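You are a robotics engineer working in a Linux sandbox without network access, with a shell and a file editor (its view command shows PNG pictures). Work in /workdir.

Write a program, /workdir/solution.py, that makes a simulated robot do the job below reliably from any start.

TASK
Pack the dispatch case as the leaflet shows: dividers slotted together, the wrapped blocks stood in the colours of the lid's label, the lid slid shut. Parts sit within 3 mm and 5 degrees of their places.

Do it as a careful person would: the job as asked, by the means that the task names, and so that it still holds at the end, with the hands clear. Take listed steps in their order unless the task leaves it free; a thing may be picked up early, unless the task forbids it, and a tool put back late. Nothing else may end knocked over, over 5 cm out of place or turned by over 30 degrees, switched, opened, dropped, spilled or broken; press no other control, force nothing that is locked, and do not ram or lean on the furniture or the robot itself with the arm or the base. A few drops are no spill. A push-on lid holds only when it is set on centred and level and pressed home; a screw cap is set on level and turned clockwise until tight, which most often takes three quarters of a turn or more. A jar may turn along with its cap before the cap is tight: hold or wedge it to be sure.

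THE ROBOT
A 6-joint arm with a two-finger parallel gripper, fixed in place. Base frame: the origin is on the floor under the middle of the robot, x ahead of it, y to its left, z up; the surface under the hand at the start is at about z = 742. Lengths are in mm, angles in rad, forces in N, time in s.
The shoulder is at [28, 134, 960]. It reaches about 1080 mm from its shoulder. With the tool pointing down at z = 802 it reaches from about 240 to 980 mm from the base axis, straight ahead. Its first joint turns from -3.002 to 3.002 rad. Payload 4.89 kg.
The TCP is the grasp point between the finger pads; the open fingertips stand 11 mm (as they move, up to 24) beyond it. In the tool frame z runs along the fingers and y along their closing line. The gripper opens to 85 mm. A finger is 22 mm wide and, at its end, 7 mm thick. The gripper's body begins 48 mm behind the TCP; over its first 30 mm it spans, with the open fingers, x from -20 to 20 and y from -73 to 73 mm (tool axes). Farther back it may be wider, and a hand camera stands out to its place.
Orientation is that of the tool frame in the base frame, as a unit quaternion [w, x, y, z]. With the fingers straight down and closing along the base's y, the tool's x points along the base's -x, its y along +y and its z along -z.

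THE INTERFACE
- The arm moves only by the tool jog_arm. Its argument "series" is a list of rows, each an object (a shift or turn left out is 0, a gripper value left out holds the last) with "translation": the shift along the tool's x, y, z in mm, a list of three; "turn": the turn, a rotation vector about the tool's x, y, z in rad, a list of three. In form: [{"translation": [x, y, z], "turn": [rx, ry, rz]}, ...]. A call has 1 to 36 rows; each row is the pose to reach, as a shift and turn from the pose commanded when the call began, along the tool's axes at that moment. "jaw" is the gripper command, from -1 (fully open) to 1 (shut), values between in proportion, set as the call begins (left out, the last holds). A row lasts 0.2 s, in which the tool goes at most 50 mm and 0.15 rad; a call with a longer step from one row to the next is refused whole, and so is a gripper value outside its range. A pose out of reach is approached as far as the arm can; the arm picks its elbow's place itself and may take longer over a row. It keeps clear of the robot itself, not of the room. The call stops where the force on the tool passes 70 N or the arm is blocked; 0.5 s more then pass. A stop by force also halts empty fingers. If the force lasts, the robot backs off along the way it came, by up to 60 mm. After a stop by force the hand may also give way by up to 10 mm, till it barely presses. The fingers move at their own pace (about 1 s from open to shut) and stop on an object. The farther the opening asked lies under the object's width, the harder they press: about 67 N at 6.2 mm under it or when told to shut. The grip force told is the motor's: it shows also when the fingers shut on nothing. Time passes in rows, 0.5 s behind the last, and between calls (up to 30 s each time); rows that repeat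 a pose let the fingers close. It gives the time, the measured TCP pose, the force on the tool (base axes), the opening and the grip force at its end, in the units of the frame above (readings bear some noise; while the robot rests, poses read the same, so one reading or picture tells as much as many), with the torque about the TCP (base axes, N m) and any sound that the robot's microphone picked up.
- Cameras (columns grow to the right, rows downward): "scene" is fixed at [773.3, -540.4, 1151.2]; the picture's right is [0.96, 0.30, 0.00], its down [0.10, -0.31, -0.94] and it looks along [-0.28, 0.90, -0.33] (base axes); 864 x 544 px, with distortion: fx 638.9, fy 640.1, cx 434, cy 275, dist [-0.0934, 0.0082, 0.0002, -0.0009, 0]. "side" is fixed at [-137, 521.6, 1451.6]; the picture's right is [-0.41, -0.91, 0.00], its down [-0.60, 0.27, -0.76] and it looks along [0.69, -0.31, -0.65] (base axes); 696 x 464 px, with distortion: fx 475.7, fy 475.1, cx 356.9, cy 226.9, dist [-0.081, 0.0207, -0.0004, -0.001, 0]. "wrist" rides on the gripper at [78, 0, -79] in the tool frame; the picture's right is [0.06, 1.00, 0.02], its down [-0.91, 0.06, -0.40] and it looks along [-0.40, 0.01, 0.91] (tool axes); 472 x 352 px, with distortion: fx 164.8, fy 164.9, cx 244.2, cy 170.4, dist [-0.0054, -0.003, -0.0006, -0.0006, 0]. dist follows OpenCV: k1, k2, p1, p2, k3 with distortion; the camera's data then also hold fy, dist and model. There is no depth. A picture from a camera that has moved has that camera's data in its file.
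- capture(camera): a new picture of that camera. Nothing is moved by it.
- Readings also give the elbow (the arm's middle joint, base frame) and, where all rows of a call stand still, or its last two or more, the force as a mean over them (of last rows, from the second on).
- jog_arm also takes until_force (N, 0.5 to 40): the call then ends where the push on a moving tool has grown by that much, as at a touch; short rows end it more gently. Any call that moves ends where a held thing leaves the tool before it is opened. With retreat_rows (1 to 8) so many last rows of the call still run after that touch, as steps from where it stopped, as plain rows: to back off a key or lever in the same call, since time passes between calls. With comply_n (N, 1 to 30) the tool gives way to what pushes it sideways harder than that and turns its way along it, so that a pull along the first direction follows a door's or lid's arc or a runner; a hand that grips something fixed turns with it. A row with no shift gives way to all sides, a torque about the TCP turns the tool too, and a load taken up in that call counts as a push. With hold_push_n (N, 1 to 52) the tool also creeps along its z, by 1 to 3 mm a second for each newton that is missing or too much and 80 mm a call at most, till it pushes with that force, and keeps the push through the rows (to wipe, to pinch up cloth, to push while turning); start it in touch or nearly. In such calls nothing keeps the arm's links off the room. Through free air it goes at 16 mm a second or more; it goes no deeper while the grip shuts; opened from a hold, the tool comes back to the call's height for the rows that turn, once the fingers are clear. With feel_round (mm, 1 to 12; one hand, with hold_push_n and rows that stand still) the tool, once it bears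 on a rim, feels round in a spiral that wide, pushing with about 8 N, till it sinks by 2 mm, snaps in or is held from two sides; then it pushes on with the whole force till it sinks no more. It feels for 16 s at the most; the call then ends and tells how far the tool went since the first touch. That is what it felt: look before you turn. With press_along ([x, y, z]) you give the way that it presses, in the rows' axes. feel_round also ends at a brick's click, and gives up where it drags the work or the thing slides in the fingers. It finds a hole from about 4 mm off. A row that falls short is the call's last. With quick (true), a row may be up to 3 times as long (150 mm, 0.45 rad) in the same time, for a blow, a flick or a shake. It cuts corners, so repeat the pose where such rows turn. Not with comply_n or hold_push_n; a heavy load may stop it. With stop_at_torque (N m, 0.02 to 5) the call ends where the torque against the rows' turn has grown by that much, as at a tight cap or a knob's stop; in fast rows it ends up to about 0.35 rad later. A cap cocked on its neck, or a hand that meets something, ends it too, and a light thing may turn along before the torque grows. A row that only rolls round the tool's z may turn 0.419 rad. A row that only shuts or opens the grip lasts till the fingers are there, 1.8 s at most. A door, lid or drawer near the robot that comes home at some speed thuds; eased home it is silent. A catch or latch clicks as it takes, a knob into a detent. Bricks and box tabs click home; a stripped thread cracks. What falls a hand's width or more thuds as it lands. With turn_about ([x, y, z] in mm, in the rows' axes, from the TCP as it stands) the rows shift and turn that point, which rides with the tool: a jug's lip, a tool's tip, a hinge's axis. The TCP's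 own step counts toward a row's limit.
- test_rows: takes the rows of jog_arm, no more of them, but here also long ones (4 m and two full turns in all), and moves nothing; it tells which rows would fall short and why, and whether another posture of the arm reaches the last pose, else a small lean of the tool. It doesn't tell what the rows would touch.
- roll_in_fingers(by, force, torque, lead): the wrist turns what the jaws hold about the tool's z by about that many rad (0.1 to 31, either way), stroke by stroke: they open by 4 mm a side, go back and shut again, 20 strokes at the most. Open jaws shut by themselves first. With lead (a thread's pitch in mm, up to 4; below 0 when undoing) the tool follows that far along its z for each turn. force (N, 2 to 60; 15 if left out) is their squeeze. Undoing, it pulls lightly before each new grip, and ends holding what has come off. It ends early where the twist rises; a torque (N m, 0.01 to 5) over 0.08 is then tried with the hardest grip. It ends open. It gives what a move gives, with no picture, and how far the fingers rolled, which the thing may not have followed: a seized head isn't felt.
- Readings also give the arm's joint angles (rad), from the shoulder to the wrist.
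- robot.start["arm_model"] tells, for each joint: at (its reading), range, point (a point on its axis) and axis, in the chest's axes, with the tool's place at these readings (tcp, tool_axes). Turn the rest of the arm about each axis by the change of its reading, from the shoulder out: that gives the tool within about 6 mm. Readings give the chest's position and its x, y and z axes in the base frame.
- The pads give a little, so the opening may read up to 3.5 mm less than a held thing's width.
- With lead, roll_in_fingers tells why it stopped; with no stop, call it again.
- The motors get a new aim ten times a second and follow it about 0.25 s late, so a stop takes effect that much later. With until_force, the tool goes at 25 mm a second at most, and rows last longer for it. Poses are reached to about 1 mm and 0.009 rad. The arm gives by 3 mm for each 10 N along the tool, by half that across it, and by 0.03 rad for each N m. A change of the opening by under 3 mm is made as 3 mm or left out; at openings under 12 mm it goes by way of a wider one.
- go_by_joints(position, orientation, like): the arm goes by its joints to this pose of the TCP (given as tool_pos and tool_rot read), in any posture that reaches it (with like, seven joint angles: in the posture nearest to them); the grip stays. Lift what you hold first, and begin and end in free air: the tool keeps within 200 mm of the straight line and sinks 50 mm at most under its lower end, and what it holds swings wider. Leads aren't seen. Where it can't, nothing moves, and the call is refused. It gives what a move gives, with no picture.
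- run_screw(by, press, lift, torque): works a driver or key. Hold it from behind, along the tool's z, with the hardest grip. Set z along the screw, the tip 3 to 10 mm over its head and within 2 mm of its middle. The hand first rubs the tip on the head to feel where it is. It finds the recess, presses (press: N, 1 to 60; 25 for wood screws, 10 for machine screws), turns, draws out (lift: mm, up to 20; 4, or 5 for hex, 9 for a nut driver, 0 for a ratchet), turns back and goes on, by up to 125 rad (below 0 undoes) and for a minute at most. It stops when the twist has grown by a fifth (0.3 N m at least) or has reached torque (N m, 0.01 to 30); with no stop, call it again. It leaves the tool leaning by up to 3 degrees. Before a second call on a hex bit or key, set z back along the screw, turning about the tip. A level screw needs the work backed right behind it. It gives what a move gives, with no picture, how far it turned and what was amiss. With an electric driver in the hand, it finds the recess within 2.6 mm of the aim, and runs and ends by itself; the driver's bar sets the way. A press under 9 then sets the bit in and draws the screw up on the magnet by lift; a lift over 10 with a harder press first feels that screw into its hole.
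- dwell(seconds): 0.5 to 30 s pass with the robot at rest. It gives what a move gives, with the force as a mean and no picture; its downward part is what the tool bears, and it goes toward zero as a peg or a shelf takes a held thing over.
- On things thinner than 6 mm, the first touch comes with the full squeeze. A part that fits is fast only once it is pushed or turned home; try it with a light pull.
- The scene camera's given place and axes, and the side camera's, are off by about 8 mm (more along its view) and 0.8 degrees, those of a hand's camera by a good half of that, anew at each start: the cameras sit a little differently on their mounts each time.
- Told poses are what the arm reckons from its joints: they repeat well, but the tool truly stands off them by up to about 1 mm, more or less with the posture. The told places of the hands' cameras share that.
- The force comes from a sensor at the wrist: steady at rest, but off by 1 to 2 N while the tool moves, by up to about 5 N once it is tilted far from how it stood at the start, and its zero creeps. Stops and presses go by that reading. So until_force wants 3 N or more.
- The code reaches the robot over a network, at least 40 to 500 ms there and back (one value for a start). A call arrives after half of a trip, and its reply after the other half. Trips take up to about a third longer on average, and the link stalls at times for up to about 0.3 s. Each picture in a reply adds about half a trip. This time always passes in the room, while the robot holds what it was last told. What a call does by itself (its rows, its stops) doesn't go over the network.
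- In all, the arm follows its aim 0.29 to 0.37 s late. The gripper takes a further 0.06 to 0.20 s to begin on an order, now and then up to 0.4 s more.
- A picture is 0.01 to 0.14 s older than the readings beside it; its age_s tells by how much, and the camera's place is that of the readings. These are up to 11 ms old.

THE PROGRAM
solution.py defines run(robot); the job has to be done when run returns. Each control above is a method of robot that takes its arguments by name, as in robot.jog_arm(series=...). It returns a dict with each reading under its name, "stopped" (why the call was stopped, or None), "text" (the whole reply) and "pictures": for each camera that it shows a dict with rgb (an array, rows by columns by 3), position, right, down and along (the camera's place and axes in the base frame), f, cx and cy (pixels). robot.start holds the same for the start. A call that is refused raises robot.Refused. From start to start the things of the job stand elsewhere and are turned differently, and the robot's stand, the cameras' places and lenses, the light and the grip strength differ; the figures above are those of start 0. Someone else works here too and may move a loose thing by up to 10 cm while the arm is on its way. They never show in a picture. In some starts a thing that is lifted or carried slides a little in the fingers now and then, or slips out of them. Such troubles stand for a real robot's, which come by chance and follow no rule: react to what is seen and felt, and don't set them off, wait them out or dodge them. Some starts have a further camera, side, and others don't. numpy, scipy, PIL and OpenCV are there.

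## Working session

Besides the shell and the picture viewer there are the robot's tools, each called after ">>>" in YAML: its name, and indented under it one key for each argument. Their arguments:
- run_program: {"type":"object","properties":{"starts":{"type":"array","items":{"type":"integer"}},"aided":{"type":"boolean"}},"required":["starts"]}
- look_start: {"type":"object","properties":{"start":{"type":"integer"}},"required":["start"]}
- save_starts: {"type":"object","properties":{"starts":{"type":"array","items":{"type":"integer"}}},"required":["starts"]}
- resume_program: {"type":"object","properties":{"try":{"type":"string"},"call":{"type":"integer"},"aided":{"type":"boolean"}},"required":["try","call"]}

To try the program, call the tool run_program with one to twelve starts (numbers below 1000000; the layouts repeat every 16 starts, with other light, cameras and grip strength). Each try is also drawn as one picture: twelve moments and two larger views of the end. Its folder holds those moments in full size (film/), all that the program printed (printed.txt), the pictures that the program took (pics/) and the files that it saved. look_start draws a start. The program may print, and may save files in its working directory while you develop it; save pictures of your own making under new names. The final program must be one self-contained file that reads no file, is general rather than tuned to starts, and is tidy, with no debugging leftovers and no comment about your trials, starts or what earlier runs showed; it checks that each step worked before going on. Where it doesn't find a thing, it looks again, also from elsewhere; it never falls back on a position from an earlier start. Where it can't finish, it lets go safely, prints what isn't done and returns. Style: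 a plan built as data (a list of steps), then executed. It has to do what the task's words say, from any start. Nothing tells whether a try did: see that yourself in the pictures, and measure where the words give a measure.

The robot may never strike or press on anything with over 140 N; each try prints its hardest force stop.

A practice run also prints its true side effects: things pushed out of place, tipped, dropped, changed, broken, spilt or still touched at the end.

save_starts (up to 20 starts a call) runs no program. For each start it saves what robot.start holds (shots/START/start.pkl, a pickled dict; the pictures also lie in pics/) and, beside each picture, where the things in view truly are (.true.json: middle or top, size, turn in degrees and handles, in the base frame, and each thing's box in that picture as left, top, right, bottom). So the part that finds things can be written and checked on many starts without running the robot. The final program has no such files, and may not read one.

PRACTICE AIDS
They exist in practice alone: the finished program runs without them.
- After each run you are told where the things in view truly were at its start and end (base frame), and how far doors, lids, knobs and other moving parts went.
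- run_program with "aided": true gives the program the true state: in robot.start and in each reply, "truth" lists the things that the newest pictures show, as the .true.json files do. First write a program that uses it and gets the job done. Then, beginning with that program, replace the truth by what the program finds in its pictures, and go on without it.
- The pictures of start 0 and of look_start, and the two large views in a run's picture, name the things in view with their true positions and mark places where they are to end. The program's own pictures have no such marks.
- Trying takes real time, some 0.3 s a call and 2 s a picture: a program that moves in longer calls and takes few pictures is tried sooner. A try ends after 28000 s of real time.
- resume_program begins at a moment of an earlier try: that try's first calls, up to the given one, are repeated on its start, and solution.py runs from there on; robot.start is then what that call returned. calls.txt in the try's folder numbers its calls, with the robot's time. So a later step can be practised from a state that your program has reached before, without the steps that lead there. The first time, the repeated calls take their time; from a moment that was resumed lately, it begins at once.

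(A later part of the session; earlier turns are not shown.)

```bash
cd /workdir && cat src/p4_bench.py
```

```text
# ---------------------------------------------------------------- the bench

BENCH_Z = 742.0
CRUISE = 175.0
CAMERA_OUT = 80.0
JOINT_BALL = np.array([60 * np.divide(way, np.linalg.norm(way)) for way in product((-1, 0, 1), repeat=3) if any(way)])
ON_BENCH, ANY_WAY = (6, 6, 0, 0, 0, 0.15, 0), (5, 5, 5, 0.15, 0.15, 0.15, 0)
SEARCHES = {  # kind: the turn that leaves it alike, the heights of its foot, the least score that it is seen with
    "long": (PI, (0, 4), 0.48), "short": (PI, (0, 4), 0.48), "block": (PI / 2, (0,), 0.28),
}
LEDGES = (0, 7, 15, 37, 58, 69, 81)     # the heights at which a dropped part may lie
FALLEN_SURE = 0.55                      # the least score of a fallen part in a close look


class Bench:
    """Knows what stands where, from the pictures of the hand camera, and moves the hand about above it all."""

    def __init__(self, robot, arm):
        self.robot, self.arm = robot, arm
        self.bracket, self.mount = inv(arm.pose) @ told_pose(robot.start["pictures"]["wrist"]), np.eye(4)
        self.z, self.scale, self.ground = BENCH_Z, 1.0, np.zeros(3)
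        self.case = self.leaflet = self.rack = self.grid = self.heights = None
        self.palettes, self.label = dict(TONES), {}
        self.loose = []         # parts on the bench
        self.packed = []        # parts in the case, in its frame
        self.held = None        # the part in the hand, in the tool's frame
        self.doubtful = []      # what seemed a part from afar, but not from near by
        self.missing = set()    # the kinds of which a part may have fallen over
        self.mishaps = []       # the places where something went wrong, the latest first

    def model(self, kind):
        return Thing(kind, np.eye(4), self.scale)

    @property
    def lid(self):
        return next((part for part in self.loose if part.kind == "lid"), None)

    def wanted(self, kind):
        """How many parts of a kind are still to be packed."""
        return COUNTS[kind] - sum(part.kind == kind for part in self.packed)

    def things(self, *ignored):
        """All known things but the ignored ones; what is packed goes with the case."""
        things = [thing for thing in [self.case, self.leaflet, self.rack] + self.loose if thing and thing not in ignored]
        return things + [part.moved(self.case.pose) for part in self.packed if self.case in things]

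    def forget(self, *parts):
        self.loose = [part for part in self.loose if part not in parts]

    # ---- room to move

    def bulk(self, tool, opening):
        """Points all over the hand and the wrist joints."""
        joints = self.arm.wrist(tool)[:, None] + JOINT_BALL
        return np.vstack([apply(tool, hand_points(round(opening))), *joints])

    def load(self, tool):
        """Points all over the hand as it is now and what it holds."""
        points = self.bulk(tool, self.arm.opening)
        return np.vstack([points, self.held.moved(tool).outline()]) if self.held else points

    def clearance(self, points, *ignored):
        """How far the points keep from the known things."""
        return min(thing.distances(points).min() for thing in self.things(*ignored))

    def crowding(self, points):
        """How deep the points may reach into things that are no part of the job."""
        cells = (points[:, 1::-1] - self.grid[0, 0, 1::-1]) / (self.grid[0, 1, 0] - self.grid[0, 0, 0])
        heights = map_coordinates(self.heights, cells.T, order=0, mode="nearest")
        return (heights - np.abs(points[:, 2] - self.z)).max(initial=0.0)

    def free_spots(self, radius, count=10):
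        """Places of the bare bench, well within reach, that leave the most room round a part of that radius."""
        cells = self.grid.reshape(-1, 3)
        room = cv2.distanceTransform(np.uint8(self.heights == 0), cv2.DIST_L2, 5).ravel() * 5
        room = np.min([room] + [thing.distances(cells + 4 * UP) for thing in self.things()], axis=0)
        cost = np.linalg.norm(cells[:, :2] - self.arm.aim[:2, 3], axis=1) - 15 * np.minimum(room - radius, 45)
        cost += 20 * np.maximum(0, np.abs(np.linalg.norm(cells[:, :2] - self.arm.shoulder[:2], axis=1) - 650) - 190)
        spots = []
        for _ in range(count):
            spots.append(cells[cost.argmin()])
            cost[np.linalg.norm(cells - spots[-1], axis=1) < 30] = np.inf
        return spots

    def cruise(self, *tools):
        """The height of the TCP at which the hand, turned as in any of these poses, passes over everything."""
        hang = max(tool[2, 3] - self.load(tool)[:, 2].min() for tool in tools)
        top = max([self.z + RIM] + [part.outline()[:, 2].max() for part in self.loose])
        return max(self.z + CRUISE, top + hang + 20)

    def rise(self):
        for _ in range(2):
            lack = self.cruise(self.arm.aim) - self.arm.aim[2, 3]
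            if lack > 1:
                self.arm.move(self.arm.within_reach(shift(z=lack) @ self.arm.aim), step=25)

    def passable(self, tool):
        return self.arm.posture(tool)[1] > 3 and not (self.leaflet and self.leaflet.distances(self.load(tool)[::5]).min() < 20)

    def travel(self, goal, **options):
        """Goes up, across and down to the goal, keeping in front of the leaflet."""
        arm = self.arm
        level = self.cruise(arm.aim, *arm.path(arm.aim, goal))
        start, over = (arm.within_reach(shift(z=max(0.0, level - pose[2, 3])) @ pose) for pose in (arm.aim, goal))
        for back in range(0, 160, 30):
            corners = [start, arm.nearer(start, back), arm.nearer(over, back), over]
            if all(map(self.passable, arm.path(*corners[1:3]))):
                break
        across = [pose for a, b in zip(corners, corners[1:]) for pose in arm.path(a, b)]
        if not arm.follow(arm.path(arm.aim, start, 25) + across + arm.path(over, goal, 25) + [goal], **options):
            raise Trouble("the arm was stopped on its way")

    # ---- looking

    def look(self):
        picture = self.robot.capture(camera="wrist")["pictures"]["wrist"]
        view = View(picture, self.bracket, self.mount, self.arm.opening)
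        view.balance(self.ground, self.z)
        view.covers = self.things(self.leaflet)
        view.covers += [self.held.moved(view.tool)] if self.held else []
        return view

    def look_from(self, xy, height, roll=0.0, lean=0.0):
        """A view with the TCP over `xy`, or as near as the arm gets; at roll 0 the camera is on the robot's side."""
        pose = pointing_down(*xy, self.z + height, self.arm.bearing(xy) + PI + roll, lean)
        if self.held:
            pose[2, 3] = max(pose[2, 3], self.cruise(pose))
        self.travel(self.arm.within_reach(pose, 30))
        return self.look()

    def circle(self, xy):
        return [self.look_from(xy, CRUISE, roll) for roll in (-2.3, -0.8, 0.8, 2.3)]

    def sweep(self, wide=False):
        """Views all along the bench, from in front of the leaflet."""
        middle = apply(inv(self.leaflet.pose), self.case.pose[:3, 3])[0]
        way, side = (1.3, 1) if wide else (1.0, -1)
        stops = [(x - side * CAMERA_OUT, -200, side * PI / 2, 0.0) for x in (-240, -80, 80, 230, 380)]
        stops += [(x, -190, 0.0, 0.15) for x in (420, 220, 20, -200)]
        return [self.look_from(apply(self.leaflet.pose, (middle + way * x, y, 0))[:2], 190, roll, lean)
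                for x, y, roll, lean in stops]

    # ---- finding things

    def colour_of(self, thing, views):
        return colour_name(tone_of(thing, views), self.palettes[thing.kind]) if thing.kind in SWATCHES else ""

    def find_lid(self, views, middle, radius, spread=ON_BENCH, height=0):
        lid = best_fit(candidates(self.model("lid"), views, middle, radius, self.z + height, 4, cell=3), views, spread)
        return lid if lid and lid.score > 0.45 else None

    def find_case(self, views, middle, radius):
        guesses = candidates(self.model("case"), views, middle, radius, self.z, 3, cell=3, period=2 * PI)
        guesses += [guess.nudged(turn(z=PI)) for guess in guesses]
        case = best_fit(filter(None, guesses + [self.case]), views)
        if not case or case.score < 0.4:
            raise Trouble("the case is not to be seen")
        self.case = case
        for view in views:
            view.covers = [cover for cover in view.covers if cover.kind != "case"] + [case]

    @staticmethod
    def fit_leaflet(foot, views, shifts, scales):
        guesses = [replace(foot.nudged(shift(x=along)), scale=scale) for along, scale in product(shifts, scales)]
        return best_fit([foot] + guesses, views, (30, 8, 0, 0, 0, 0.04, 0.1), (16, 10, 6, 3, 1.5))

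    def find_leaflet(self, views):
        away = unit(self.arm.bearing(self.case.xy))
        feet = candidates(Thing("leaflet", np.eye(4)), views, self.case.xy + 120 * away, 220, self.z, 30, 4, cover=self.case)
        feet = [foot.nudged(turn(z=PI * (foot.pose[:2, 1] @ away < 0))) for foot in feet]
        feet = [foot for foot in feet if (foot.xy - self.case.xy) @ foot.pose[:2, 1] > 55]
        feet = [foot for foot in feet if self.colour_of(foot, views)][:3] + feet[:12:3]
        fits = [self.fit_leaflet(foot, views, (-30, 30), (0.92,)) for foot in feet]
        leaflet = max(fits, key=lambda fit: fit.score + 0.15 * bool(self.colour_of(fit, views)), default=None)
        if not leaflet or leaflet.score < 0.35:
            raise Trouble("the leaflet is not to be seen")
        self.leaflet = leaflet

    def find_rack(self, views):
        places = [part.xy for part in self.loose if part.kind in NOTCHES][:5] or [self.case.xy]
        rack = best_fit(candidates(self.model("rack"), views, np.median(places, axis=0), 110, self.z, 3), views)
        return rack if rack and rack.score > 0.4 else None

    def find_standing(self, kind, views):
        """What seem to be parts of a kind, standing on the bench or in the rack."""
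        period, feet, least = SEARCHES[kind]
        for foot in feet:
            for guess in candidates(self.model(kind), views, self.case.xy, 560, self.z + foot, 150, period=period):
                if guess.score > 0.8 * least and self.colour_of(guess, views):
                    part = self.refit(guess, views)
                    score, colour = part.score * np.sqrt(guess.score), self.colour_of(part, views)
                    if score > least and colour and abs(part.pose[2, 3] - guess.pose[2, 3]) < 3:
                        yield replace(part, score=score / (1 + sum(map(part.may_be, self.doubtful))), colour=colour)

    def admit(self, parts):
        """Adds those of the standing parts that are clear of all known things, the surest first."""
        for part in sorted(parts, key=lambda part: -part.score):
            if self.clearance(part.points(SWATCHES[part.kind])) > 8:
                self.loose.append(part)

    def locate(self, *guesses):
        """A fallen part as close views from all sides show it; level, if it may lie flat on the bench."""
        views = self.circle(guesses[0].centre[:2])
        part = best_fit(guesses, views, ANY_WAY, (7, 5, 3, 2, 1.5), guesses[0].middle)
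        flat = part.resting(up_axis(part.pose))
        level = self.refit(flat.moved(shift(*part.centre[:2], self.z) @ turn(z=yaw_of(part.pose @ inv(flat.pose)))), views)
        part = level if level.score > part.score - 0.05 else part
        _log("tone", tone_of(part, views))
        return replace(part, colour=self.colour_of(part, views) or part.colour)

    def bear_out(self, guesses, views):
        """The first of the likeliest guesses at a fallen part that a close look bears out, or None."""
        def likeliest(parts, room):
            parts = (replace(part, colour=self.colour_of(part, views)) for part in sorted(parts, key=lambda p: -p.score))
            return (part for part in parts if part.colour and self.clearance(part.outline()) > room)

        fits = [best_fit([guess, guess.flipped()], views, ANY_WAY, (6, 4, 2.5, 1.5), guess.middle)
                for guess in islice(likeliest(guesses, -15), 40)]
        tried = []
        for guess in likeliest(fits, -4):
            if guess.score > 0.35 and len(tried) < 3 and not any(map(guess.may_be, tried + self.loose)):
                tried.append(guess)
                part = self.locate(guess, guess.flipped())
                if part.score > FALLEN_SURE:
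                    return part
        return None

    def find_fallen(self, kind, views):
        """A fallen part of the kind, or None. It may lie any way round near a mishap, or flat anywhere."""
        flat, erect = self.model(kind).resting((0, 1, 0)), replace(self.model(kind), fallen=True)
        for place in self.mishaps:
            near, site = self.circle(place), shift(*place, self.z + 40) @ turn(z=yaw_of(self.case.pose))
            guesses = slanted_candidates(flat, near, site, (0.35, 0.7, 1.05, 1.4))
            part = self.bear_out(guesses, near) or self.bear_out(slanted_candidates(erect, near, site, (0.4,)), near)
            if part:
                return part
        for view in views:
            view.covers = self.things(self.leaflet)
        guesses = [candidates(flat, views, self.case.xy, 480, self.z + height, 16, 2.5) for height in LEDGES]
        return self.bear_out(sum(guesses, []), views)

    def note_mishap(self, place):
        self.mishaps = [place] + [other for other in self.mishaps if np.linalg.norm(other - place) > 60][:3]

    @staticmethod
    def refit(part, views):
        """The part, fitted to the views without tilting it."""
        if part.kind in NOTCHES and not part.fallen:
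            return best_fit([part.nudged(shift(x=x)) for x in (0, -5, 5)], views, (4, 4, 1.5, 0, 0, 0.1, 0))
        return settle(part, views, pivot=inv(part.pose) @ shift(*part.centre))

    def take_stock(self, views):
        """Finds the case and all loose parts anew, and how high everything else on the bench stands."""
        self.find_case(views, self.case.xy, 150)
        self.leaflet = self.fit_leaflet(self.leaflet, views, (-70, -35, 0, 35, 70), (0.87, 1.0))
        lids = (self.find_lid(views, self.case.xy, 450, ANY_WAY if height else ON_BENCH, height) for height in LEDGES)
        self.loose += islice(filter(None, lids), 1)
        standing = [part for kind in filter(self.wanted, COUNTS) for part in self.find_standing(kind, views)]
        self.admit(part for part in standing if part.score > SEARCHES[part.kind][2] + 0.07)
        self.rack = self.rack or self.find_rack(views)
        for kind in self.missing.intersection(COUNTS):
            if sum(part.kind == kind for part in self.loose) < self.wanted(kind):
                self.loose += filter(None, [self.find_fallen(kind, views)])
        self.missing.clear()
        self.admit(standing)
        self.grid = plane_grid(self.case.xy, 620, self.z, 5)
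        heights, cells = relief(views, self.grid, self.case), self.grid.reshape(-1, 3) + 4 * UP
        for thing in self.things():
            heights[thing.distances(cells).reshape(heights.shape) < 12] = 0
        self.heights = cv2.dilate(heights, np.ones((3, 3), np.uint8))

    def survey(self, wide=False):
        self.loose = [part for part in self.loose if part.fallen]
        self.take_stock(self.sweep(wide))

    def check_case(self, view, least=0.6):
        """Follows small shifts of the case."""
        guesses = [self.case.nudged(shift(x, y)) for x, y in ((0, 0), (7, 0), (-7, 0), (0, 7), (0, -7))]
        case = best_fit(guesses, [view], (5, 5, 0, 0, 0, 0.05, 0), (6, 3, 2, 1.5))
        if case.score < least:
            raise Trouble("the case is not where it was")
        self.case = case

    # ---- the first look round

    def spot_lid(self):
        """Looks for the lid from high up, first where the scene camera points."""
        scene = self.robot.start["pictures"]["scene"]
        eye, along = np.array(scene["position"]), np.array(scene["along"])
        bearing = self.arm.bearing(eye + along * (self.z + 60 - eye[2]) / along[2])
        for aside in (0.0, 0.5, -0.5, -1.0, 0.1, 1.0):
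            view = self.look_from(self.arm.shoulder[:2] + 480 * unit(bearing + aside), 300, lean=0.2)
            lid = self.find_lid([view], view.pose[:2, 3], 450, (8, 8, 15, 0, 0, 0.1, 0))
            if lid:
                return lid, view
        raise Trouble("the lid is not to be seen")

    def calibrate(self, things, views, reaches):
        score = calibrate(self.mount, list(product(things, views)), reaches)
        if score < 0.45:
            self.mount[:] = np.eye(4)
            raise Trouble("the views don't agree")
        self.z, self.scale = things[0].pose[2, 3], things[0].scale

    def get_bearings(self):
        """Finds everything, reads the label, and measures the camera's mount, the bench's height and the scale."""
        self.case, self.rack, self.heights, self.loose = None, None, None, []
        lid, lookout = self.spot_lid()
        over = lid.xy + 30 * unit(self.arm.bearing(lid.xy))
        views = [lookout] + [self.look_from(over, 135, roll) for roll in (-2.4, -0.9, 0.7, 2.2)]
        self.calibrate([lid], views, (10, 8, 6, 4, 2.5, 1.5))
        ring = lid.points([[(*unit(angle) * (115, 95), 0) for angle in np.linspace(0, 2 * PI, 60)]])
        around = np.vstack([colours[seen] for colours, seen in (view.colours(ring) for view in views)])
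        self.ground = np.log(np.median(around, axis=0) + 10)
        for view in views:
            view.balance(self.ground, self.z)
        self.label = read_label(lid, views)
        if not all(self.label.values()):
            raise Trouble("the label can't be read")
        self.find_case(views, lid.xy, 380)
        over = self.case.xy - 70 * unit(self.arm.bearing(self.case.xy))
        views += [self.look_from(over, 190, roll) for roll in (PI / 2, -PI / 2)]
        self.find_leaflet(views)
        sweep = self.sweep()
        self.calibrate([lid, self.case], views + sweep, (4, 2.5, 1.5, 1.5))
        self.leaflet.pose[2, 3] = self.z
        self.take_stock(sweep)
        self.learn_wrappers(sweep)

    def right_way_round(self, lid):
        """Those of the lid's twins in which its label reads as it did at first."""
        view = self.look_from(lid.xy + CAMERA_OUT * unit(self.arm.bearing(lid.xy)), CRUISE)
        faults = {twin: sum(colour not in ("", self.label[cell]) for cell, colour in read_label(twin, [view]).items())
                  for twin in lid.twins()}
        return [twin for twin in faults if faults[twin] == min(faults.values())]

    def learn_wrappers(self, views):
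        """Measures how the wrappers look in this light: from silver over dark to copper they are ever redder."""
        palette = TONES["block"]
        names = np.array(sorted(self.label.values(), key=lambda name: palette[name][1]))
        blocks = [part for part in self.loose if part.kind == "block"]
        if len(blocks) >= len(names):
            tones = np.array(sorted((tone_of(block, views) for block in blocks[:len(names)]), key=lambda tone: tone[1]))
            self.palettes["block"] = {name: (*np.median(tones[names == name], axis=0), *palette[name][2:])
                                      for name in set(self.label.values())}
            for block in blocks:
                block.colour = self.colour_of(block, views)

    def raise_by(self, error):
        """Takes up a felt error of height: everything seen, and so the camera too, is that much higher."""
        self.z += error
        for thing in self.things():
            thing.pose = shift(z=error) @ thing.pose
        self.mount[:] = inv(self.bracket) @ shift(z=-error) @ self.bracket @ self.mount
```

```bash
cd /workdir && sed -n 1,360p src/p5_skills.py
```

```text
# ---------------------------------------------------------------- handling the parts

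@dataclass(frozen=True)
class Hold:
    """How a kind of thing is held."""
    width: float            # between the pads
    tips: float             # the height of the fingertips on it
    room: float             # how much wider the jaws open
    sure: float             # the least share of its edges that a close look must bear out
    slant: float = -12.0    # how much higher the fingertips go for each rad that the hand leans
    play: tuple = ()        # how far it may sit off in the fingers: x, y, z and the turns about them


DIVIDER_HOLD = Hold(BOARD, DIVIDER_TOP - 13, 16, 0.62, play=(0, 0.3, 0, 0, 0, 0.004))
HOLDS = {
    "long": DIVIDER_HOLD,
    "short": DIVIDER_HOLD,
    "block": Hold(BLOCK_SIDE, BLOCK_TOP - 12, 12, 0.36, play=(1, 0, 1, 0, 0.02, 0)),
    "lid": Hold(KNOB_WIDTH, 10, 20, 0.6, FINGER_HALF, play=(2, 1, 4, 0.02, 0.03, 0.05)),
    "case": Hold(WALL, RIM - 10, 12, 0.6),
}
FALLEN_PLAY = (1, 0.3, 1, 0, 0.04, 0.004)
PROP_ANGLE = 0.12
SOFT_SQUEEZE = 0.68     # how far under its width a block is gripped: from 1 mm on, the jaws would dent it
RELEASE_ROOM = 4.0
HOVER = 55.0
SAG = 12.0              # how far a part may slide down in the fingers and still be held
LEANS = (0.0, 0.25, -0.25, 0.45, -0.45, 0.65, -0.65, 0.85, -0.85)
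QUARTERS = np.arange(4) * PI / 2
TURNINGS = (  # a divider's axis that is up before and after, its width in the jaws, the tips' depth along both axes
    ((0, 1, 0), (1, 0, 0), DIVIDER_TOP, (5.2, 30)), ((0, -1, 0), (1, 0, 0), DIVIDER_TOP, (5.2, 30)),
    ((0, 0, -1), (1, 0, 0), BOARD, (24, 18)), ((1, 0, 0), (0, 0, 1), BOARD, (18, 24)),
)


@dataclass
class Grip:
    pose: np.ndarray        # of the tool, in the frame of the part
    width: float
    lean: float = 0.0
    up: tuple = (0, 0, 1)   # the part's axis that points up when it is set down from this grip


class Hand:
    """Takes parts from the bench, however they lie, and sets them down."""

    def __init__(self, bench):
        self.bench, self.arm = bench, bench.arm
        self.grip = self.taken_at = None
        self.thwarted = []          # where the TCP was bound when the fingers failed to get round a fallen part
        self.left_at_case = False   # whether the part that was last fetched left the hand over the case

    # ---- choosing a grip

    def upright_grip(self, kind, yaw=0.0, lean=0.0, x=0.0):
        scale = self.bench.scale
        width, height = HOLDS[kind].width * scale, HOLDS[kind].tips * scale + 3 + HOLDS[kind].slant * abs(lean)
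        return Grip(pointing_down(x * scale, 0, height, yaw, lean) @ shift(z=3 - fingertip(width)), width, abs(lean))

    def turning_grips(self, part):
        """Slanted grips that turn a divider up by a quarter turn: first onto its end, and from there onto its foot."""
        for (*axes, width, depths), lean, side in product(TURNINGS, (0.45, 0.62, 0.79, 0.95), (1, -1)):
            axes, width = np.array(axes, float), width * part.scale
            corner = axes.sum(0) * np.ptp(part.shape.boxes[0], axis=0) / 2 * part.scale - depths @ axes
            y, z = side * np.cross(*axes), -unit(lean) @ axes
            tips = part.middle @ shift(*corner + FINGER_HALF * unit(PI / 2 - lean) @ axes)
            tips[:3, :3] = np.column_stack([np.cross(y, z), y, z])
            pose = tips @ shift(z=-fingertip(width))
            if self.headroom(part.resting(axes[1]).pose @ pose, width) > 0:
                yield Grip(pose, width, 1 + abs(lean - 0.79), tuple(axes[1]))

    def grips(self, part):
        """The ways to take a part from above."""
        grips = [self.upright_grip(part.kind, lean=lean) for lean in LEANS]
        if part.fallen and part.kind in NOTCHES:
            grips += self.turning_grips(part)
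        for grip in grips:
            tool = part.pose @ grip.pose
            tried = part.fallen and any(np.linalg.norm(tool[:3, 3] - place) < 20 for place in self.thwarted)
            if tool[2, 2] < -0.55 and not tried:
                yield grip

    @staticmethod
    def headroom(tool, opening):
        """The height of the hand's lowest point, less a margin that grows away from the fingertips."""
        points = hand_points(round(opening))
        return (apply(tool, points)[:, 2] - 0.1 * np.maximum(0, -points[:, 2])).min()

    def merit(self, tool, opening, *ignored):
        """How well the hand can stand at a pose; below 0 it can't."""
        bench = self.bench
        if not self.arm.reaches(tool, backed_off(tool, HOVER + 15)) or self.headroom(tool, opening) < bench.z:
            return -100.0
        points = bench.bulk(tool, opening)
        room = bench.clearance(points, *ignored) - 1.3
        drawbacks = bench.crowding(points) / 40 + 0.1 * self.arm.posture(tool)[0] ** 2
        return min(room, 4.0) / (1 + drawbacks) if room > 0 else room

    def best_grip(self, parts, *ignored):
        """The best of the least slanted grips that there is room for, as (part, its twin, grip), or None."""
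        options = [(part, twin, grip) for part in parts for twin in part.twins() for grip in self.grips(twin)]
        for _, group in groupby(sorted(options, key=lambda option: option[2].lean), lambda option: option[2].lean):
            group = list(group)
            merits = [self.merit(twin.pose @ grip.pose, grip.width + HOLDS[part.kind].room, part, *ignored)
                      * (1 + part.score) for part, twin, grip in group]
            if max(merits) > 0:
                return group[np.argmax(merits)]
        return None

    # ---- taking and letting go

    def inspect(self, part, grip):
        """Looks at a part closely from several sides, ending above the grip, and corrects its place and colour."""
        bench, opening = self.bench, grip.width + HOLDS[part.kind].room
        if part.fallen:
            seen, sure = bench.locate(part), FALLEN_SURE - 0.05
        else:
            hover = shift(z=HOVER) @ part.pose @ grip.pose
            aside = max((hover @ turn(z=roll) for roll in (PI / 2, -PI / 2)), key=lambda tool: self.merit(tool, opening))
            views = []
            for tool in [aside, hover] if self.merit(aside, opening) > 0 else [hover]:
                bench.travel(tool, jaw=jaw_command(opening))
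                views.append(bench.look())
            seen, sure = bench.refit(part, views), HOLDS[part.kind].sure
            seen.colour = bench.colour_of(seen, views)
        _log("seen", part.kind, (inv(part.pose) @ seen.pose)[:3, 3], round(seen.score, 2))
        if seen.score < sure:
            bench.doubtful.append(part)
            bench.forget(part)
            raise Trouble("the part is not where it was")
        part.pose, part.colour = seen.pose, seen.colour
        if part.fallen:
            bench.travel(backed_off(part.pose @ grip.pose, HOVER), jaw=jaw_command(opening))

    def holding(self):
        held = self.bench.held
        if held and held.kind == "block":
            return self.arm.mean_squeeze() > 0.35
        return bool(held) and self.arm.squeeze > 5 and abs(self.arm.opening + 1 - self.grip.width) < 3.2

    def close_on(self, kind, width):
        """Shuts the jaws on a part. A block is first squared up, then pinched till a light grip takes."""
        arm = self.arm
        if kind != "block":
            return arm.jaws(width - 3 if width > 30 else 0)
        arm.jaws(width - 0.2)
        for enough in np.linspace(1.4, 0.6, 6):
            arm.jaws(width + RELEASE_ROOM)
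            arm.jaws(width - SOFT_SQUEEZE)
            if arm.squeeze > enough and arm.mean_squeeze() > enough - 0.2:
                break

    def grasp(self, part, grip):
        """Goes down from above the grip and closes on the part."""
        bench, arm = self.bench, self.arm
        goal = part.pose @ grip.pose
        if not (arm.move(backed_off(goal, 24), step=15, rest=1) and arm.move(goal, step=4, until_force=6)):
            self.thwarted += [goal[:3, 3]] if part.fallen else []
            arm.move(backed_off(goal, 40), step=10)
            raise Trouble("the fingers met something on the way down")
        off = inv(goal) @ arm.pose
        self.close_on(part.kind, grip.width)
        self.grip, self.taken_at = grip, part.centre[:2]
        bench.forget(part)
        bench.held = replace(part, pose=inv(grip.pose @ shift(x=off[0, 3], z=off[2, 3]) @ turn(y=rotvec(off)[1])))
        if not self.holding():
            self.let_go()
            raise Trouble("the fingers didn't close on the part")

    def lift(self):
        self.arm.move_by(20 * UP, step=7)
        if not self.holding():
            raise Trouble("the part has slipped out of the fingers")

    def release_opening(self):
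        return max(13.0, self.grip.width + RELEASE_ROOM)

    def let_go(self, wider=0.0):
        self.arm.jaws(self.release_opening() + wider)
        self.left_at_case = np.linalg.norm(self.arm.pose[:2, 3] - self.bench.case.xy) < CASE_X - WALL / 2
        self.bench.held = None

    def check_held(self, view):
        """The held part as the view shows it in the fingers."""
        held = self.bench.held
        if not self.holding():
            raise Trouble("the part has slipped out of the fingers")
        play = FALLEN_PLAY if held.fallen else HOLDS[held.kind].play
        pads = inv(held.pose) @ shift(z=fingertip(self.arm.opening) - 6)
        seen = settle(held.moved(view.tool), [view], (*play, 0), (6, 4, 2.5, 1.5), pads)
        return seen.moved(inv(view.tool))

    def places(self, model):
        """Where a part may be set down. A divider would hardly stand on its end, so it is leant against the case."""
        bench = self.bench
        if not model.fallen:
            spots = bench.free_spots(np.linalg.norm(model.outline()[:, :2], axis=1).max())
            return [model.moved(shift(*spot) @ turn(z=yaw)) for spot in spots for yaw in np.arange(8) * PI / 4]
        out = RIM * np.tan(PROP_ANGLE) + BOARD / 2 + 2
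        feet = [turn(z=yaw) @ shift(along, (across + out) * bench.scale, 0.4) @ turn(x=PROP_ANGLE)
                for yaw, across, half in ((PI, CASE_Y, CASE_X), (PI / 2, CASE_X, CASE_Y), (0, CASE_Y, CASE_X))
                for along in np.linspace(22 - half, half - 22, 5)]
        return [model.moved(bench.case.pose @ foot @ turn(z=flip)) for foot in feet for flip in (0, PI)]

    def set_down(self):
        """Stands the held part on a free place of the bench."""
        bench, arm, held = self.bench, self.arm, self.bench.held

        def merit(place):
            room = bench.clearance(place.outline(), place.fallen and bench.case) - 10
            hand = self.merit(place.pose @ inv(held.pose), self.release_opening() + 6)
            return min(room, hand) / (1 + bench.crowding(place.outline()) / 5)

        places = self.places(held.resting(self.grip.up))
        merits = np.array([merit(place) for place in places]) * np.linspace(1, 0.7, len(places))
        places = [places[k] for k in np.argsort(-merits) if merits[k] > 0]
        if not places:
            raise Trouble("there is no room to set the part down")
        place = next((place for place in places if self.best_grip([place])), places[0])
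        bench.travel(shift(z=HOVER + 10) @ place.pose @ inv(held.pose))
        view, before = bench.look(), bench.case.pose
        if place.fallen:
            bench.check_case(view, 0.45)
            place = place.moved(bench.case.pose @ inv(before))
        goal = place.pose @ inv(self.check_held(view).pose)
        near = shift(z=SAG) @ goal
        arm.move(shift(z=HOVER + 7) @ goal)
        arm.follow(arm.path(arm.aim, near, 5) + arm.path(near, shift(z=-1) @ goal, 1), until_force=4)
        if held.kind in NOTCHES and not place.fallen and arm.pose[2, 3] > goal[2, 3] + 3:
            arm.move(goal, step=1.5, until_force=18)      # levels a divider that hangs askew
        self.let_go(wider=6)
        arm.move_by(40 * UP, step=8)
        bench.loose.append(place)

    # ---- making room

    def roomier_place(self, thing, grips, yaws, suits):
        """The nearest pose to which a thing can be drawn so that `suits()` holds with a little to spare, and the best
        of the grips for that."""
        bench, start, pivot, outline = self.bench, thing.pose, shift(*thing.centre), thing.outline()
        body = np.vstack([outline + np.outer(bench.z + 2 - outline[:, 2], down * UP) for down in (0.25, 0.6, 1)])

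        def motion(x, y, yaw):
            return pivot @ shift(x, y) @ turn(z=yaw) @ inv(pivot)

        def gaps(points):
            return np.array([other.distances(points).min() for other in bench.things(thing)])

        def passes(move):
            points = apply(motion(*move), body)
            return all(gaps(points) > least) and not bench.crowding(points[thing.distances(points) > 35])

        def merit(grip, pose):
            return self.merit(pose @ grip.pose, 2 * grip.width, thing)

        least = np.minimum(3, gaps(body) - 1)
        grips = sorted((grip for grip in grips if merit(grip, start) > 0), key=lambda grip: (grip.lean, -merit(grip, start)))
        moves = np.array(list(product(range(-140, 141, 20), range(-140, 141, 20), yaws)))
        for move in sorted(moves, key=lambda move: np.linalg.norm(move * (1, 1, 100))):
            if grips and all(passes(move * part) for part in (1, 0.75, 0.5, 0.25)):
                thing.pose, goal = motion(*0.85 * move) @ start, motion(*move) @ start
                grip = suits() and next((grip for grip in grips if merit(grip, goal) > 0), None)
                thing.pose = start
                if grip:
                    return goal, grip
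        raise Trouble("there is no room to move things aside")

    def draw_case(self, suits):
        """Draws the case a little way over the bench by its end wall."""
        bench = self.bench
        grips = [self.upright_grip("case", yaw, x=WALL / 2 - CASE_X) for yaw in QUARTERS[1::2]]
        goal, grip = self.roomier_place(bench.case, grips, (0, -0.2, 0.2, -0.4, 0.4), suits)
        self.inspect(bench.case, grip)
        self.grasp(bench.case, grip)
        self.arm.move(goal @ grip.pose, step=3, rest=1, until_force=20)
        self.let_go(wider=6)
        self.arm.move_by(30 * UP, step=10)
        bench.case.pose = goal
        bench.find_case([bench.look_from(bench.case.xy, CRUISE, roll) for roll in (-1, 1)], bench.case.xy, 150)

    def draw_out(self, part):
        """Sets the shut fingers on a flat divider and draws it to where it can be taken."""
        bench, arm = self.bench, self.arm
        top, along = part.centre + BOARD / 2 * UP, np.arctan2(part.pose[1, 0], part.pose[0, 0])
        grips = [Grip(inv(part.pose) @ pointing_down(*top + FINGER_HALF * abs(lean) * UP, along + yaw, lean)
                      @ shift(z=-fingertip(0)), 0, abs(lean)) for lean, yaw in product(LEANS[:5], QUARTERS)]
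        goal, grip = self.roomier_place(part, grips, (0,), lambda: self.best_grip([part]))
        contact = part.pose @ grip.pose
        bench.travel(shift(z=HOVER) @ contact, jaw=1.0)
        if not arm.move(shift(z=-5) @ contact, step=3, until_force=4):
            arm.move_by((goal - part.pose)[:3, 3], step=2, rest=1, hold_push_n=6, press_along=(-contact[2, :3]).tolist())
        arm.move_by(30 * UP, step=10, rest=2)
        arm.aim = arm.pose.copy()
        bench.forget(part)
        bench.note_mishap(arm.pose[:2, 3])
        bench.missing.add(part.kind)
        bench.survey()

    def clear_way_to(self, part):
        """Draws a flat divider into the open; else moves what keeps the hand from a part: a neighbour or the case."""
        if part.kind in NOTCHES and abs(part.pose[2, 1]) > 0.95:
            return self.draw_out(part)
        others = [other for other in self.bench.loose if other is not part]
        others = sorted(others, key=lambda other: other.distances(part.outline()).min())[:5]
        if self.best_grip([part], *others):
            culprits = [other for other in others if self.best_grip([part], other)] + others
            choice = next(filter(None, (self.best_grip([other]) for other in culprits)), None)
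            if choice:
                return self.take(*choice) and self.set_down()
        elif self.best_grip([part], self.bench.case, *others):
            return self.draw_case(lambda: self.best_grip([part], *others))
        raise Trouble("the hand can't get at the part")

    # ---- fetching

    def take(self, part, twin, grip):
        """Takes and lifts a part, unless it proves to be of another colour from near by. Returns whether it did."""
        part.pose, expected = twin.pose, part.colour
        self.inspect(part, grip)
        if part.colour == expected:
            self.grasp(part, grip)
            self.lift()
        return part.colour == expected

    def fetch(self, kind, colour, wanted):
        """Takes one of the `wanted` likeliest parts of a kind and colour, upright and with the hand upright.

        A part that has fallen, or can only be taken aslant, is first set down elsewhere.
        """
        bench, self.left_at_case = self.bench, False
        for _ in range(8):
            parts = [part for part in bench.loose if (part.kind, part.colour) == (kind, colour)]
            parts = sorted(parts, key=lambda part: -part.score - part.fallen)[:wanted]
            if not parts:
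                bench.missing.add(kind)
                raise Trouble("no such part is to be seen")
            choice = self.best_grip([part for part in parts if part.fallen]) or self.best_grip(parts)
            if not choice:
                self.clear_way_to(parts[0])
            elif self.take(*choice):
                if not (self.grip.lean or bench.held.fallen):
                    return
                self.set_down()
        raise Trouble("the hand can't get at the part")


# ---------------------------------------------------------------- packing the case

WIGGLES = ((0, 2, 0), (0, 2, 1), (0, 2, -1), (2, 3, 0), (-2, 3, 0), (3, 3, 1), (-3, 3, -1))  # along, across, twist


class Packer:
    """The steps of the job and their checks. A step raises Trouble where it can't go on."""

    def __init__(self, robot):
        self.arm = Arm(robot)
        self.bench = Bench(robot, self.arm)
        self.hand = Hand(self.bench)
```

```bash
cd /workdir && sed -n 361,700p src/p5_skills.py; cat src/p6_plan.py
```

```text
        self.seen_in_cell = False

    def place(self, x, y, z=FLOOR, yaw=0.0):
        """A pose in the case's frame, given in nominal sizes."""
        return shift(*np.multiply((x, y, z), self.bench.scale)) @ turn(z=yaw)

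    def point_at(self, x, y, z, yaws):
        """Holds the shut fingers over a point of the case. Returns the pose in which they would touch it, and a view."""
        bench = self.bench

        def contact(yaw):
            return bench.case.at(x, y, z) @ pointing_down(0, 0, fingertip(0), yaw)

        yaw = max(yaws, key=lambda yaw: self.hand.merit(shift(z=5) @ contact(yaw), 0))
        bench.travel(shift(z=RIM - z + 20) @ contact(yaw), jaw=1.0)
        view = bench.look()
        bench.check_case(view)
        return contact(yaw), view

    def feel(self, contact, margin, force):
        """Sets the fingers down and lifts them again. Returns how much higher than at `contact` they met something."""
        arm, above = self.arm, self.arm.aim[2, 3] - contact[2, 3]
        near, beyond = shift(z=margin) @ contact, shift(z=-margin - 4) @ contact
        arm.move(shift(z=above - 8) @ contact, step=15)
        free = arm.follow(arm.path(arm.aim, near, 5) + arm.path(near, beyond, 1), until_force=force)
        error = arm.pose[2, 3] - contact[2, 3]
        arm.move_by((above - error) * UP, step=15)
        return -np.inf if free else error

    def look_round(self):
        self.bench.get_bearings()

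    def rim_is_felt(self):
        """Feels whether the case's rim is where the pictures put it, and takes up the small error that is left."""
        if self.bench.heights is None:
            return False
        error = self.feel(self.point_at(WALL / 2 - CASE_X, 0, RIM, QUARTERS)[0], 8, 5)
        if abs(error) < 10:
            self.bench.raise_by(error)
        return abs(error) < 10

    # ---- bringing a part to its place

    def line_up(self, place):
        """Brings the held part to a pose in the case's frame, going by pictures that show both."""
        bench = self.bench
        for _ in range(4):
            view = bench.look()
            bench.check_case(view)
            seen = self.hand.check_held(view)
            held = bench.held if seen.kind == "block" else seen     # a block shows badly against the dark case
            error = inv(view.tool) @ bench.case.pose @ place @ inv(held.pose)
            _log("error", error[:3, 3], rotvec(error) * 1000)
            if self.arm.correct(error, step=4, rest=2, until_force=6) <= 1:
                return

    def hold_over(self, place, above):
        """Lines the held part up `above` its place, turned so that the hand has most room.

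        Returns from how far above the place the part has to be let go, as the hand doesn't fit deep into the case.
        """
        bench = self.bench

        def tool(yaw, height):
            return bench.case.pose @ shift(z=height) @ place @ turn(z=yaw) @ inv(bench.held.pose)

        for drop in np.arange(1, 45, 1.5):
            merit, yaw = max((self.hand.merit(tool(yaw, drop), self.hand.release_opening()), yaw)
                             for yaw in np.arange(0, 2 * PI, SEARCHES[bench.held.kind][0]))
            if merit > 0:
                bench.travel(tool(yaw, above + 10))
                self.line_up(shift(z=above) @ place @ turn(z=yaw))
                return drop
        raise Trouble("the hand has no room at the case")

    # ---- dividers

    def work_down(self, goal, free):
        """Lowers the held divider to the goal. Where it bears on an edge, it is wiggled there till it sinks in."""
        arm = self.arm
        for _ in range(5):
            pose = goal
            if not arm.move(goal, step=2.5, rest=2, until_force=8):
                pose = shift(z=max(0, round(arm.pose[2, 3] - goal[2, 3] - 2))) @ goal
                arm.move(pose, step=2, rest=2)
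            for along, across, twist in WIGGLES:
                if arm.force[2] - free < 2:
                    break
                print("wiggle", along, across, twist, round(arm.force[2] - free, 1))
                sweep = [0, 0.5, 1, 0.5, 0, -0.5, -1, -0.5, 0]
                arm.follow([pose @ shift(along, across * k) @ turn(z=twist * LEAST_TURN) for k in sweep] + [pose] * 3)
            if arm.force[2] - free >= 2 or not self.hand.holding():
                return False
            if pose[2, 3] - goal[2, 3] < 0.5:
                return True
        return False

    def slot_divider(self, kind, x, y, yaw):
        bench, arm = self.bench, self.arm
        self.hand.fetch(kind, next(iter(TONES[kind])), bench.wanted(kind))
        rim, sill = (np.array([RIM, SILL]) - FLOOR) * bench.scale
        above = rim + SAG + 2
        drop = self.hold_over(self.place(x, y, yaw=yaw), above)
        start, free = arm.aim, arm.force[2]
        goals = [shift(z=round(height - above)) @ start for height in (rim - 3, sill - 3, drop)]
        if not all(self.work_down(goal, free) for goal in goals) and arm.pose[2, 3] > goals[-1][2, 3] + 8:
            arm.move(start, step=5, until_force=10)
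            raise Trouble("the divider doesn't go in")
        self.hand.let_go()
        arm.move(start, step=12)

    def divider_is_seated(self, kind, x, y, yaw):
        """Looks whether the divider is in its grooves, presses it home with the fingertips and feels its height."""
        bench = self.bench
        divider = Thing(kind, self.place(x, y, yaw=yaw), bench.scale)
        contact, view = self.point_at(x, y, FLOOR + DIVIDER_TOP, (yaw, yaw + PI))
        seated = divider.moved(bench.case.pose)
        dropped_in = [part for part in bench.loose if seated.distances(part.outline()).min() < 3]
        if any(seated.distances(part.outline()).max() > 5 for part in dropped_in):
            return False
        if settle(replace(seated, fallen=bool(dropped_in)), [view], (0, 1, 0, 0, 0, 0, 0), (2.5, 1.5)).score < 0.28:
            return False
        for force in (8, 20):
            proud = self.feel(contact, 4, force)
            print(kind, "proud", round(proud, 1))
            if not 2 < proud < 20:
                break
        if abs(proud) <= 2:
            bench.packed.append(divider)
            bench.forget(*dropped_in)
        return divider in bench.packed

    # ---- blocks

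    def stand_block(self, column, row):
        bench, arm = self.bench, self.arm
        colour = bench.label[column, row]
        wanted = list(bench.label.values()).count(colour) - sum(part.colour == colour for part in bench.packed)
        self.hand.fetch("block", colour, wanted)
        above = (RIM - FLOOR) * bench.scale + 4
        drop = self.hold_over(self.place(column * PITCH, row * PITCH), above)
        start = arm.aim
        arm.move_by((drop - above) * UP, step=3, until_force=5)
        if start[2, 3] - arm.pose[2, 3] < above - drop - 6 or self.hand.check_held(bench.look()).score < 0.26:
            arm.move(start, step=10)
            raise Trouble("the block doesn't go in")
        self.hand.let_go()
        self.seen_in_cell = True
        arm.move(shift(z=8) @ start, step=12, rest=1)

    def block_is_in(self, column, row):
        """Looks at the cell: from three sides, unless the block was just seen going in."""
        bench = self.bench
        if not self.hand.left_at_case:
            return False
        sure, self.seen_in_cell = self.seen_in_cell, False
        block = Thing("block", self.place(column * PITCH, row * PITCH), bench.scale, colour=bench.label[column, row])
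        cell = block.moved(bench.case.pose).xy
        views = [bench.look()] if sure else [bench.look_from(cell, 150, roll) for roll in (-1.6, 0, 1.6)]
        bench.check_case(views[-1])
        seen = settle(block.moved(bench.case.pose), views, (2, 2, 0, 0, 0, 0.1, 0))
        off = np.abs((inv(bench.case.pose @ block.pose) @ seen.pose)[:2, 3]).max()
        _log("block in", round(seen.score, 2), round(off, 1))
        if seen.score > 0.25 if sure else seen.score > 0.42 and off < 3:
            bench.packed.append(block)
        return block in bench.packed

    # ---- the lid

    def lid_place(self, gap=0.0):
        """The lid's pose in the case's frame when it is `gap` from shut."""
        return shift(x=gap) @ self.place(WALL - CASE_X + LID_X, 0, (SILL + LIP - BOARD) / 2)

    def lid_at(self, gap):
        return self.bench.model("lid").moved(self.bench.case.pose @ self.lid_place(gap))

    def gap_of(self, lid):
        return (inv(self.lid_at(0).pose) @ lid.pose)[0, 3]

    @property
    def full_gap(self):
        """How far the lid is from shut when it lies just before its grooves."""
        return (2 * CASE_X - WALL) * self.bench.scale + 4

    def knob_grips(self, gaps, yaws):
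        """The grips on the lid's knob that the hand has room for at these gaps, each with its merit."""
        for lean, yaw in product(LEANS[:5], yaws):
            grip = self.hand.upright_grip("lid", yaw, lean)
            merit = min(self.hand.merit(self.lid_at(gap).at(z=3) @ grip.pose, 40, self.bench.lid) for gap in gaps)
            if merit > 0:
                yield grip, merit * (2 - np.cos(yaw)) / (1 + 6 * abs(lean))

    def entering_grips(self):
        bench = self.bench
        if bench.clearance(self.lid_at(self.full_gap).outline(), bench.case, bench.lid) > 8:
            yield from self.knob_grips((self.full_gap, LID_X), QUARTERS)

    def lid_has_room(self):
        return any(self.entering_grips()) and any(self.knob_grips((LID_X, 0), QUARTERS[1::2]))

    def take_lid(self):
        hand, lid = self.hand, self.bench.lid
        if not lid:
            raise Trouble("the lid is not to be seen")
        options = [(merit * hand.merit(twin.pose @ grip.pose, 40, lid), twin, grip)
                   for twin, (grip, merit) in product(self.bench.right_way_round(lid), self.entering_grips())]
        if not any(merit > 0 for merit, *_ in options):
            hand.clear_way_to(lid)
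            raise Trouble("the hand had no room at the lid")
        hand.take(lid, *max(options, key=lambda option: option[0])[1:])

    def held_lid_gap(self):
        view = self.bench.look()
        self.bench.check_case(view, 0.45)
        return self.gap_of(self.hand.check_held(view).moved(view.tool))

    def find_grooves(self):
        """Brings the held lid's edge into its grooves. Returns what the upward force read while the lid hung free."""
        bench, arm = self.bench, self.arm
        bench.travel(self.lid_at(self.full_gap).at(z=30) @ inv(bench.held.pose))
        for z in (0, 0.8, -0.8, 1.6, -1.6):
            self.line_up(shift(z=z) @ self.lid_place(self.full_gap))
            start, free, entered = arm.aim, arm.force[2], False
            try:
                arm.move_by(-12 * bench.case.pose[:3, 0], step=1.5, rest=3, until_force=4)
                entered = self.held_lid_gap() < self.full_gap - 8
            finally:
                if not entered:
                    arm.move(start, step=5, rest=1)
            if entered:
                return free
        raise Trouble("the lid doesn't go into its grooves")

    def enter_lid(self):
        """Takes the lid by its knob and slides it half way in, giving way where the grooves bear it up or down."""
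        bench, arm = self.bench, self.arm
        if not self.lid_has_room():
            bench.survey()
        if not self.lid_has_room():
            self.hand.draw_case(self.lid_has_room)
        self.take_lid()
        free = self.find_grooves()
        try:
            for stroke in (10, 20, 20, 25):
                give = np.clip(round((arm.force[2] - free) / 2.4), -1, 1)
                arm.move_by(give * UP - stroke * bench.case.pose[:3, 0], step=5, rest=3, until_force=6)
            if not self.hand.holding():
                raise Trouble("the lid has slipped out of the fingers")
        finally:
            self.hand.let_go(wider=4)
            arm.move_by(40 * UP, step=10)

    def lid_gap(self):
        """Looks how far the lid is from shut; infinitely far if it doesn't lie in its grooves."""
        bench = self.bench
        view = bench.look_from(bench.case.at(x=20)[:2, 3], CRUISE)
        bench.find_case([view], bench.case.xy, 100)
        seen = best_fit(map(self.lid_at, range(0, 140, 7)), [view], (5, 2, 2, 0.02, 0.03, 0.03, 0))
        print("lid", (inv(self.lid_at(0).pose) @ seen.pose)[:3, 3].round(1), round(seen.score, 2), round(bench.case.score, 2))
        off = np.linalg.norm((seen.pose - self.lid_at(self.gap_of(seen)).pose)[:3, 3])
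        return self.gap_of(seen) if seen.score > 0.6 and off < 3 + self.gap_of(seen) / 20 else np.inf

    def lid_is_in(self):
        return self.lid_gap() < self.full_gap

    def push_lid(self):
        """Pushes the lid home by its knob with one finger: lying loose in its grooves, it can't bind."""
        bench, arm, gap = self.bench, self.arm, self.lid_gap()
        grips = list(self.knob_grips((gap, 0), QUARTERS[1::2])) if gap < self.full_gap else []
        if not grips:
            raise Trouble("the lid can't be pushed")
        grip, room = max(grips, key=lambda option: option[1])[0], HOLDS["lid"].room
        start, near, home = (self.lid_at(x).at(z=3) @ grip.pose for x in (gap, min(gap, 5) - room / 2, -1.5 - room / 2))
        bench.travel(shift(z=25) @ start, jaw=jaw_command(grip.width + room))
        if arm.move(start, step=4, until_force=4):
            arm.follow(arm.path(start, near, 5) + arm.path(near, home, 1) + [home], until_force=8)
        arm.move_by(3 * bench.case.pose[:3, 0])
        arm.move_by(30 * UP, step=10)

    def lid_is_shut(self):
        return self.lid_gap() < 2

    # ---- when something has gone wrong

    def get_clear(self):
        """Lifts the hand clear, and notes a part that is no longer in it."""
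        bench = self.bench
        bench.rise()
        if bench.held and not self.hand.holding():
            bench.missing.add(bench.held.kind)
            bench.note_mishap(self.hand.taken_at)
            self.hand.let_go()
        bench.note_mishap(self.arm.pose[:2, 3])

    def recover(self, attempt):
        """Looks at everything afresh, and sets a held part down to be taken anew."""
        self.get_clear()
        if self.bench.heights is not None:
            self.bench.survey(wide=attempt % 2 == 0)
        if self.bench.held:
            self.hand.set_down()

    def give_up(self):
        """Sets down what the hand still holds, and lifts the hand clear."""
        for _ in range(3):
            with suppress(Trouble):
                self.get_clear()
                if self.bench.held:
                    self.hand.set_down()
                return self.bench.rise()


# ---------------------------------------------------------------- the job

ATTEMPTS = 8


def plan():
    """The leaflet's steps in its order, each as (name, action, check, their arguments)."""
    divider, block = (Packer.slot_divider, Packer.divider_is_seated), (Packer.stand_block, Packer.block_is_in)
    steps = [("find the parts and read the label", Packer.look_round, Packer.rim_is_felt, ())]
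    steps += [(f"slot in long divider {n}", *divider, ("long", 0, y * PITCH, 0)) for n, y in enumerate((0.5, -0.5), 1)]
    steps += [(f"slot in short divider {n}", *divider, ("short", x * PITCH, 0, PI / 2)) for n, x in enumerate((-1, 0, 1), 1)]
    steps += [(f"stand block {n} of row {m}", *block, (column, row))
              for m, row in enumerate(ROWS, 1) for n, column in enumerate(COLUMNS, 1)]
    return steps + [("enter the lid in its grooves", Packer.enter_lid, Packer.lid_is_in, ()),
                    ("slide the lid shut", Packer.push_lid, Packer.lid_is_shut, ())]


def carry_out(packer, name, action, check, arguments):
    """Does a step and checks it; after a mishap, takes stock and tries again. Returns whether it is done."""
    for attempt in range(ATTEMPTS):
        try:
            if attempt:
                packer.recover(attempt)
                if check(packer, *arguments):
                    return True
            action(packer, *arguments)
            if check(packer, *arguments):
                return True
            print(f"{name}: the check failed")
        except Trouble as trouble:
            print(f"{name}: {trouble}")
    return False


def run(robot):
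    packer, steps = Packer(robot), plan()
    for index, step in enumerate(steps):
        if not carry_out(packer, *step):
            packer.give_up()
            print("Not done:", "; ".join(name for name, *_ in steps[index:]))
            return
    print("The case is packed and shut.")
```

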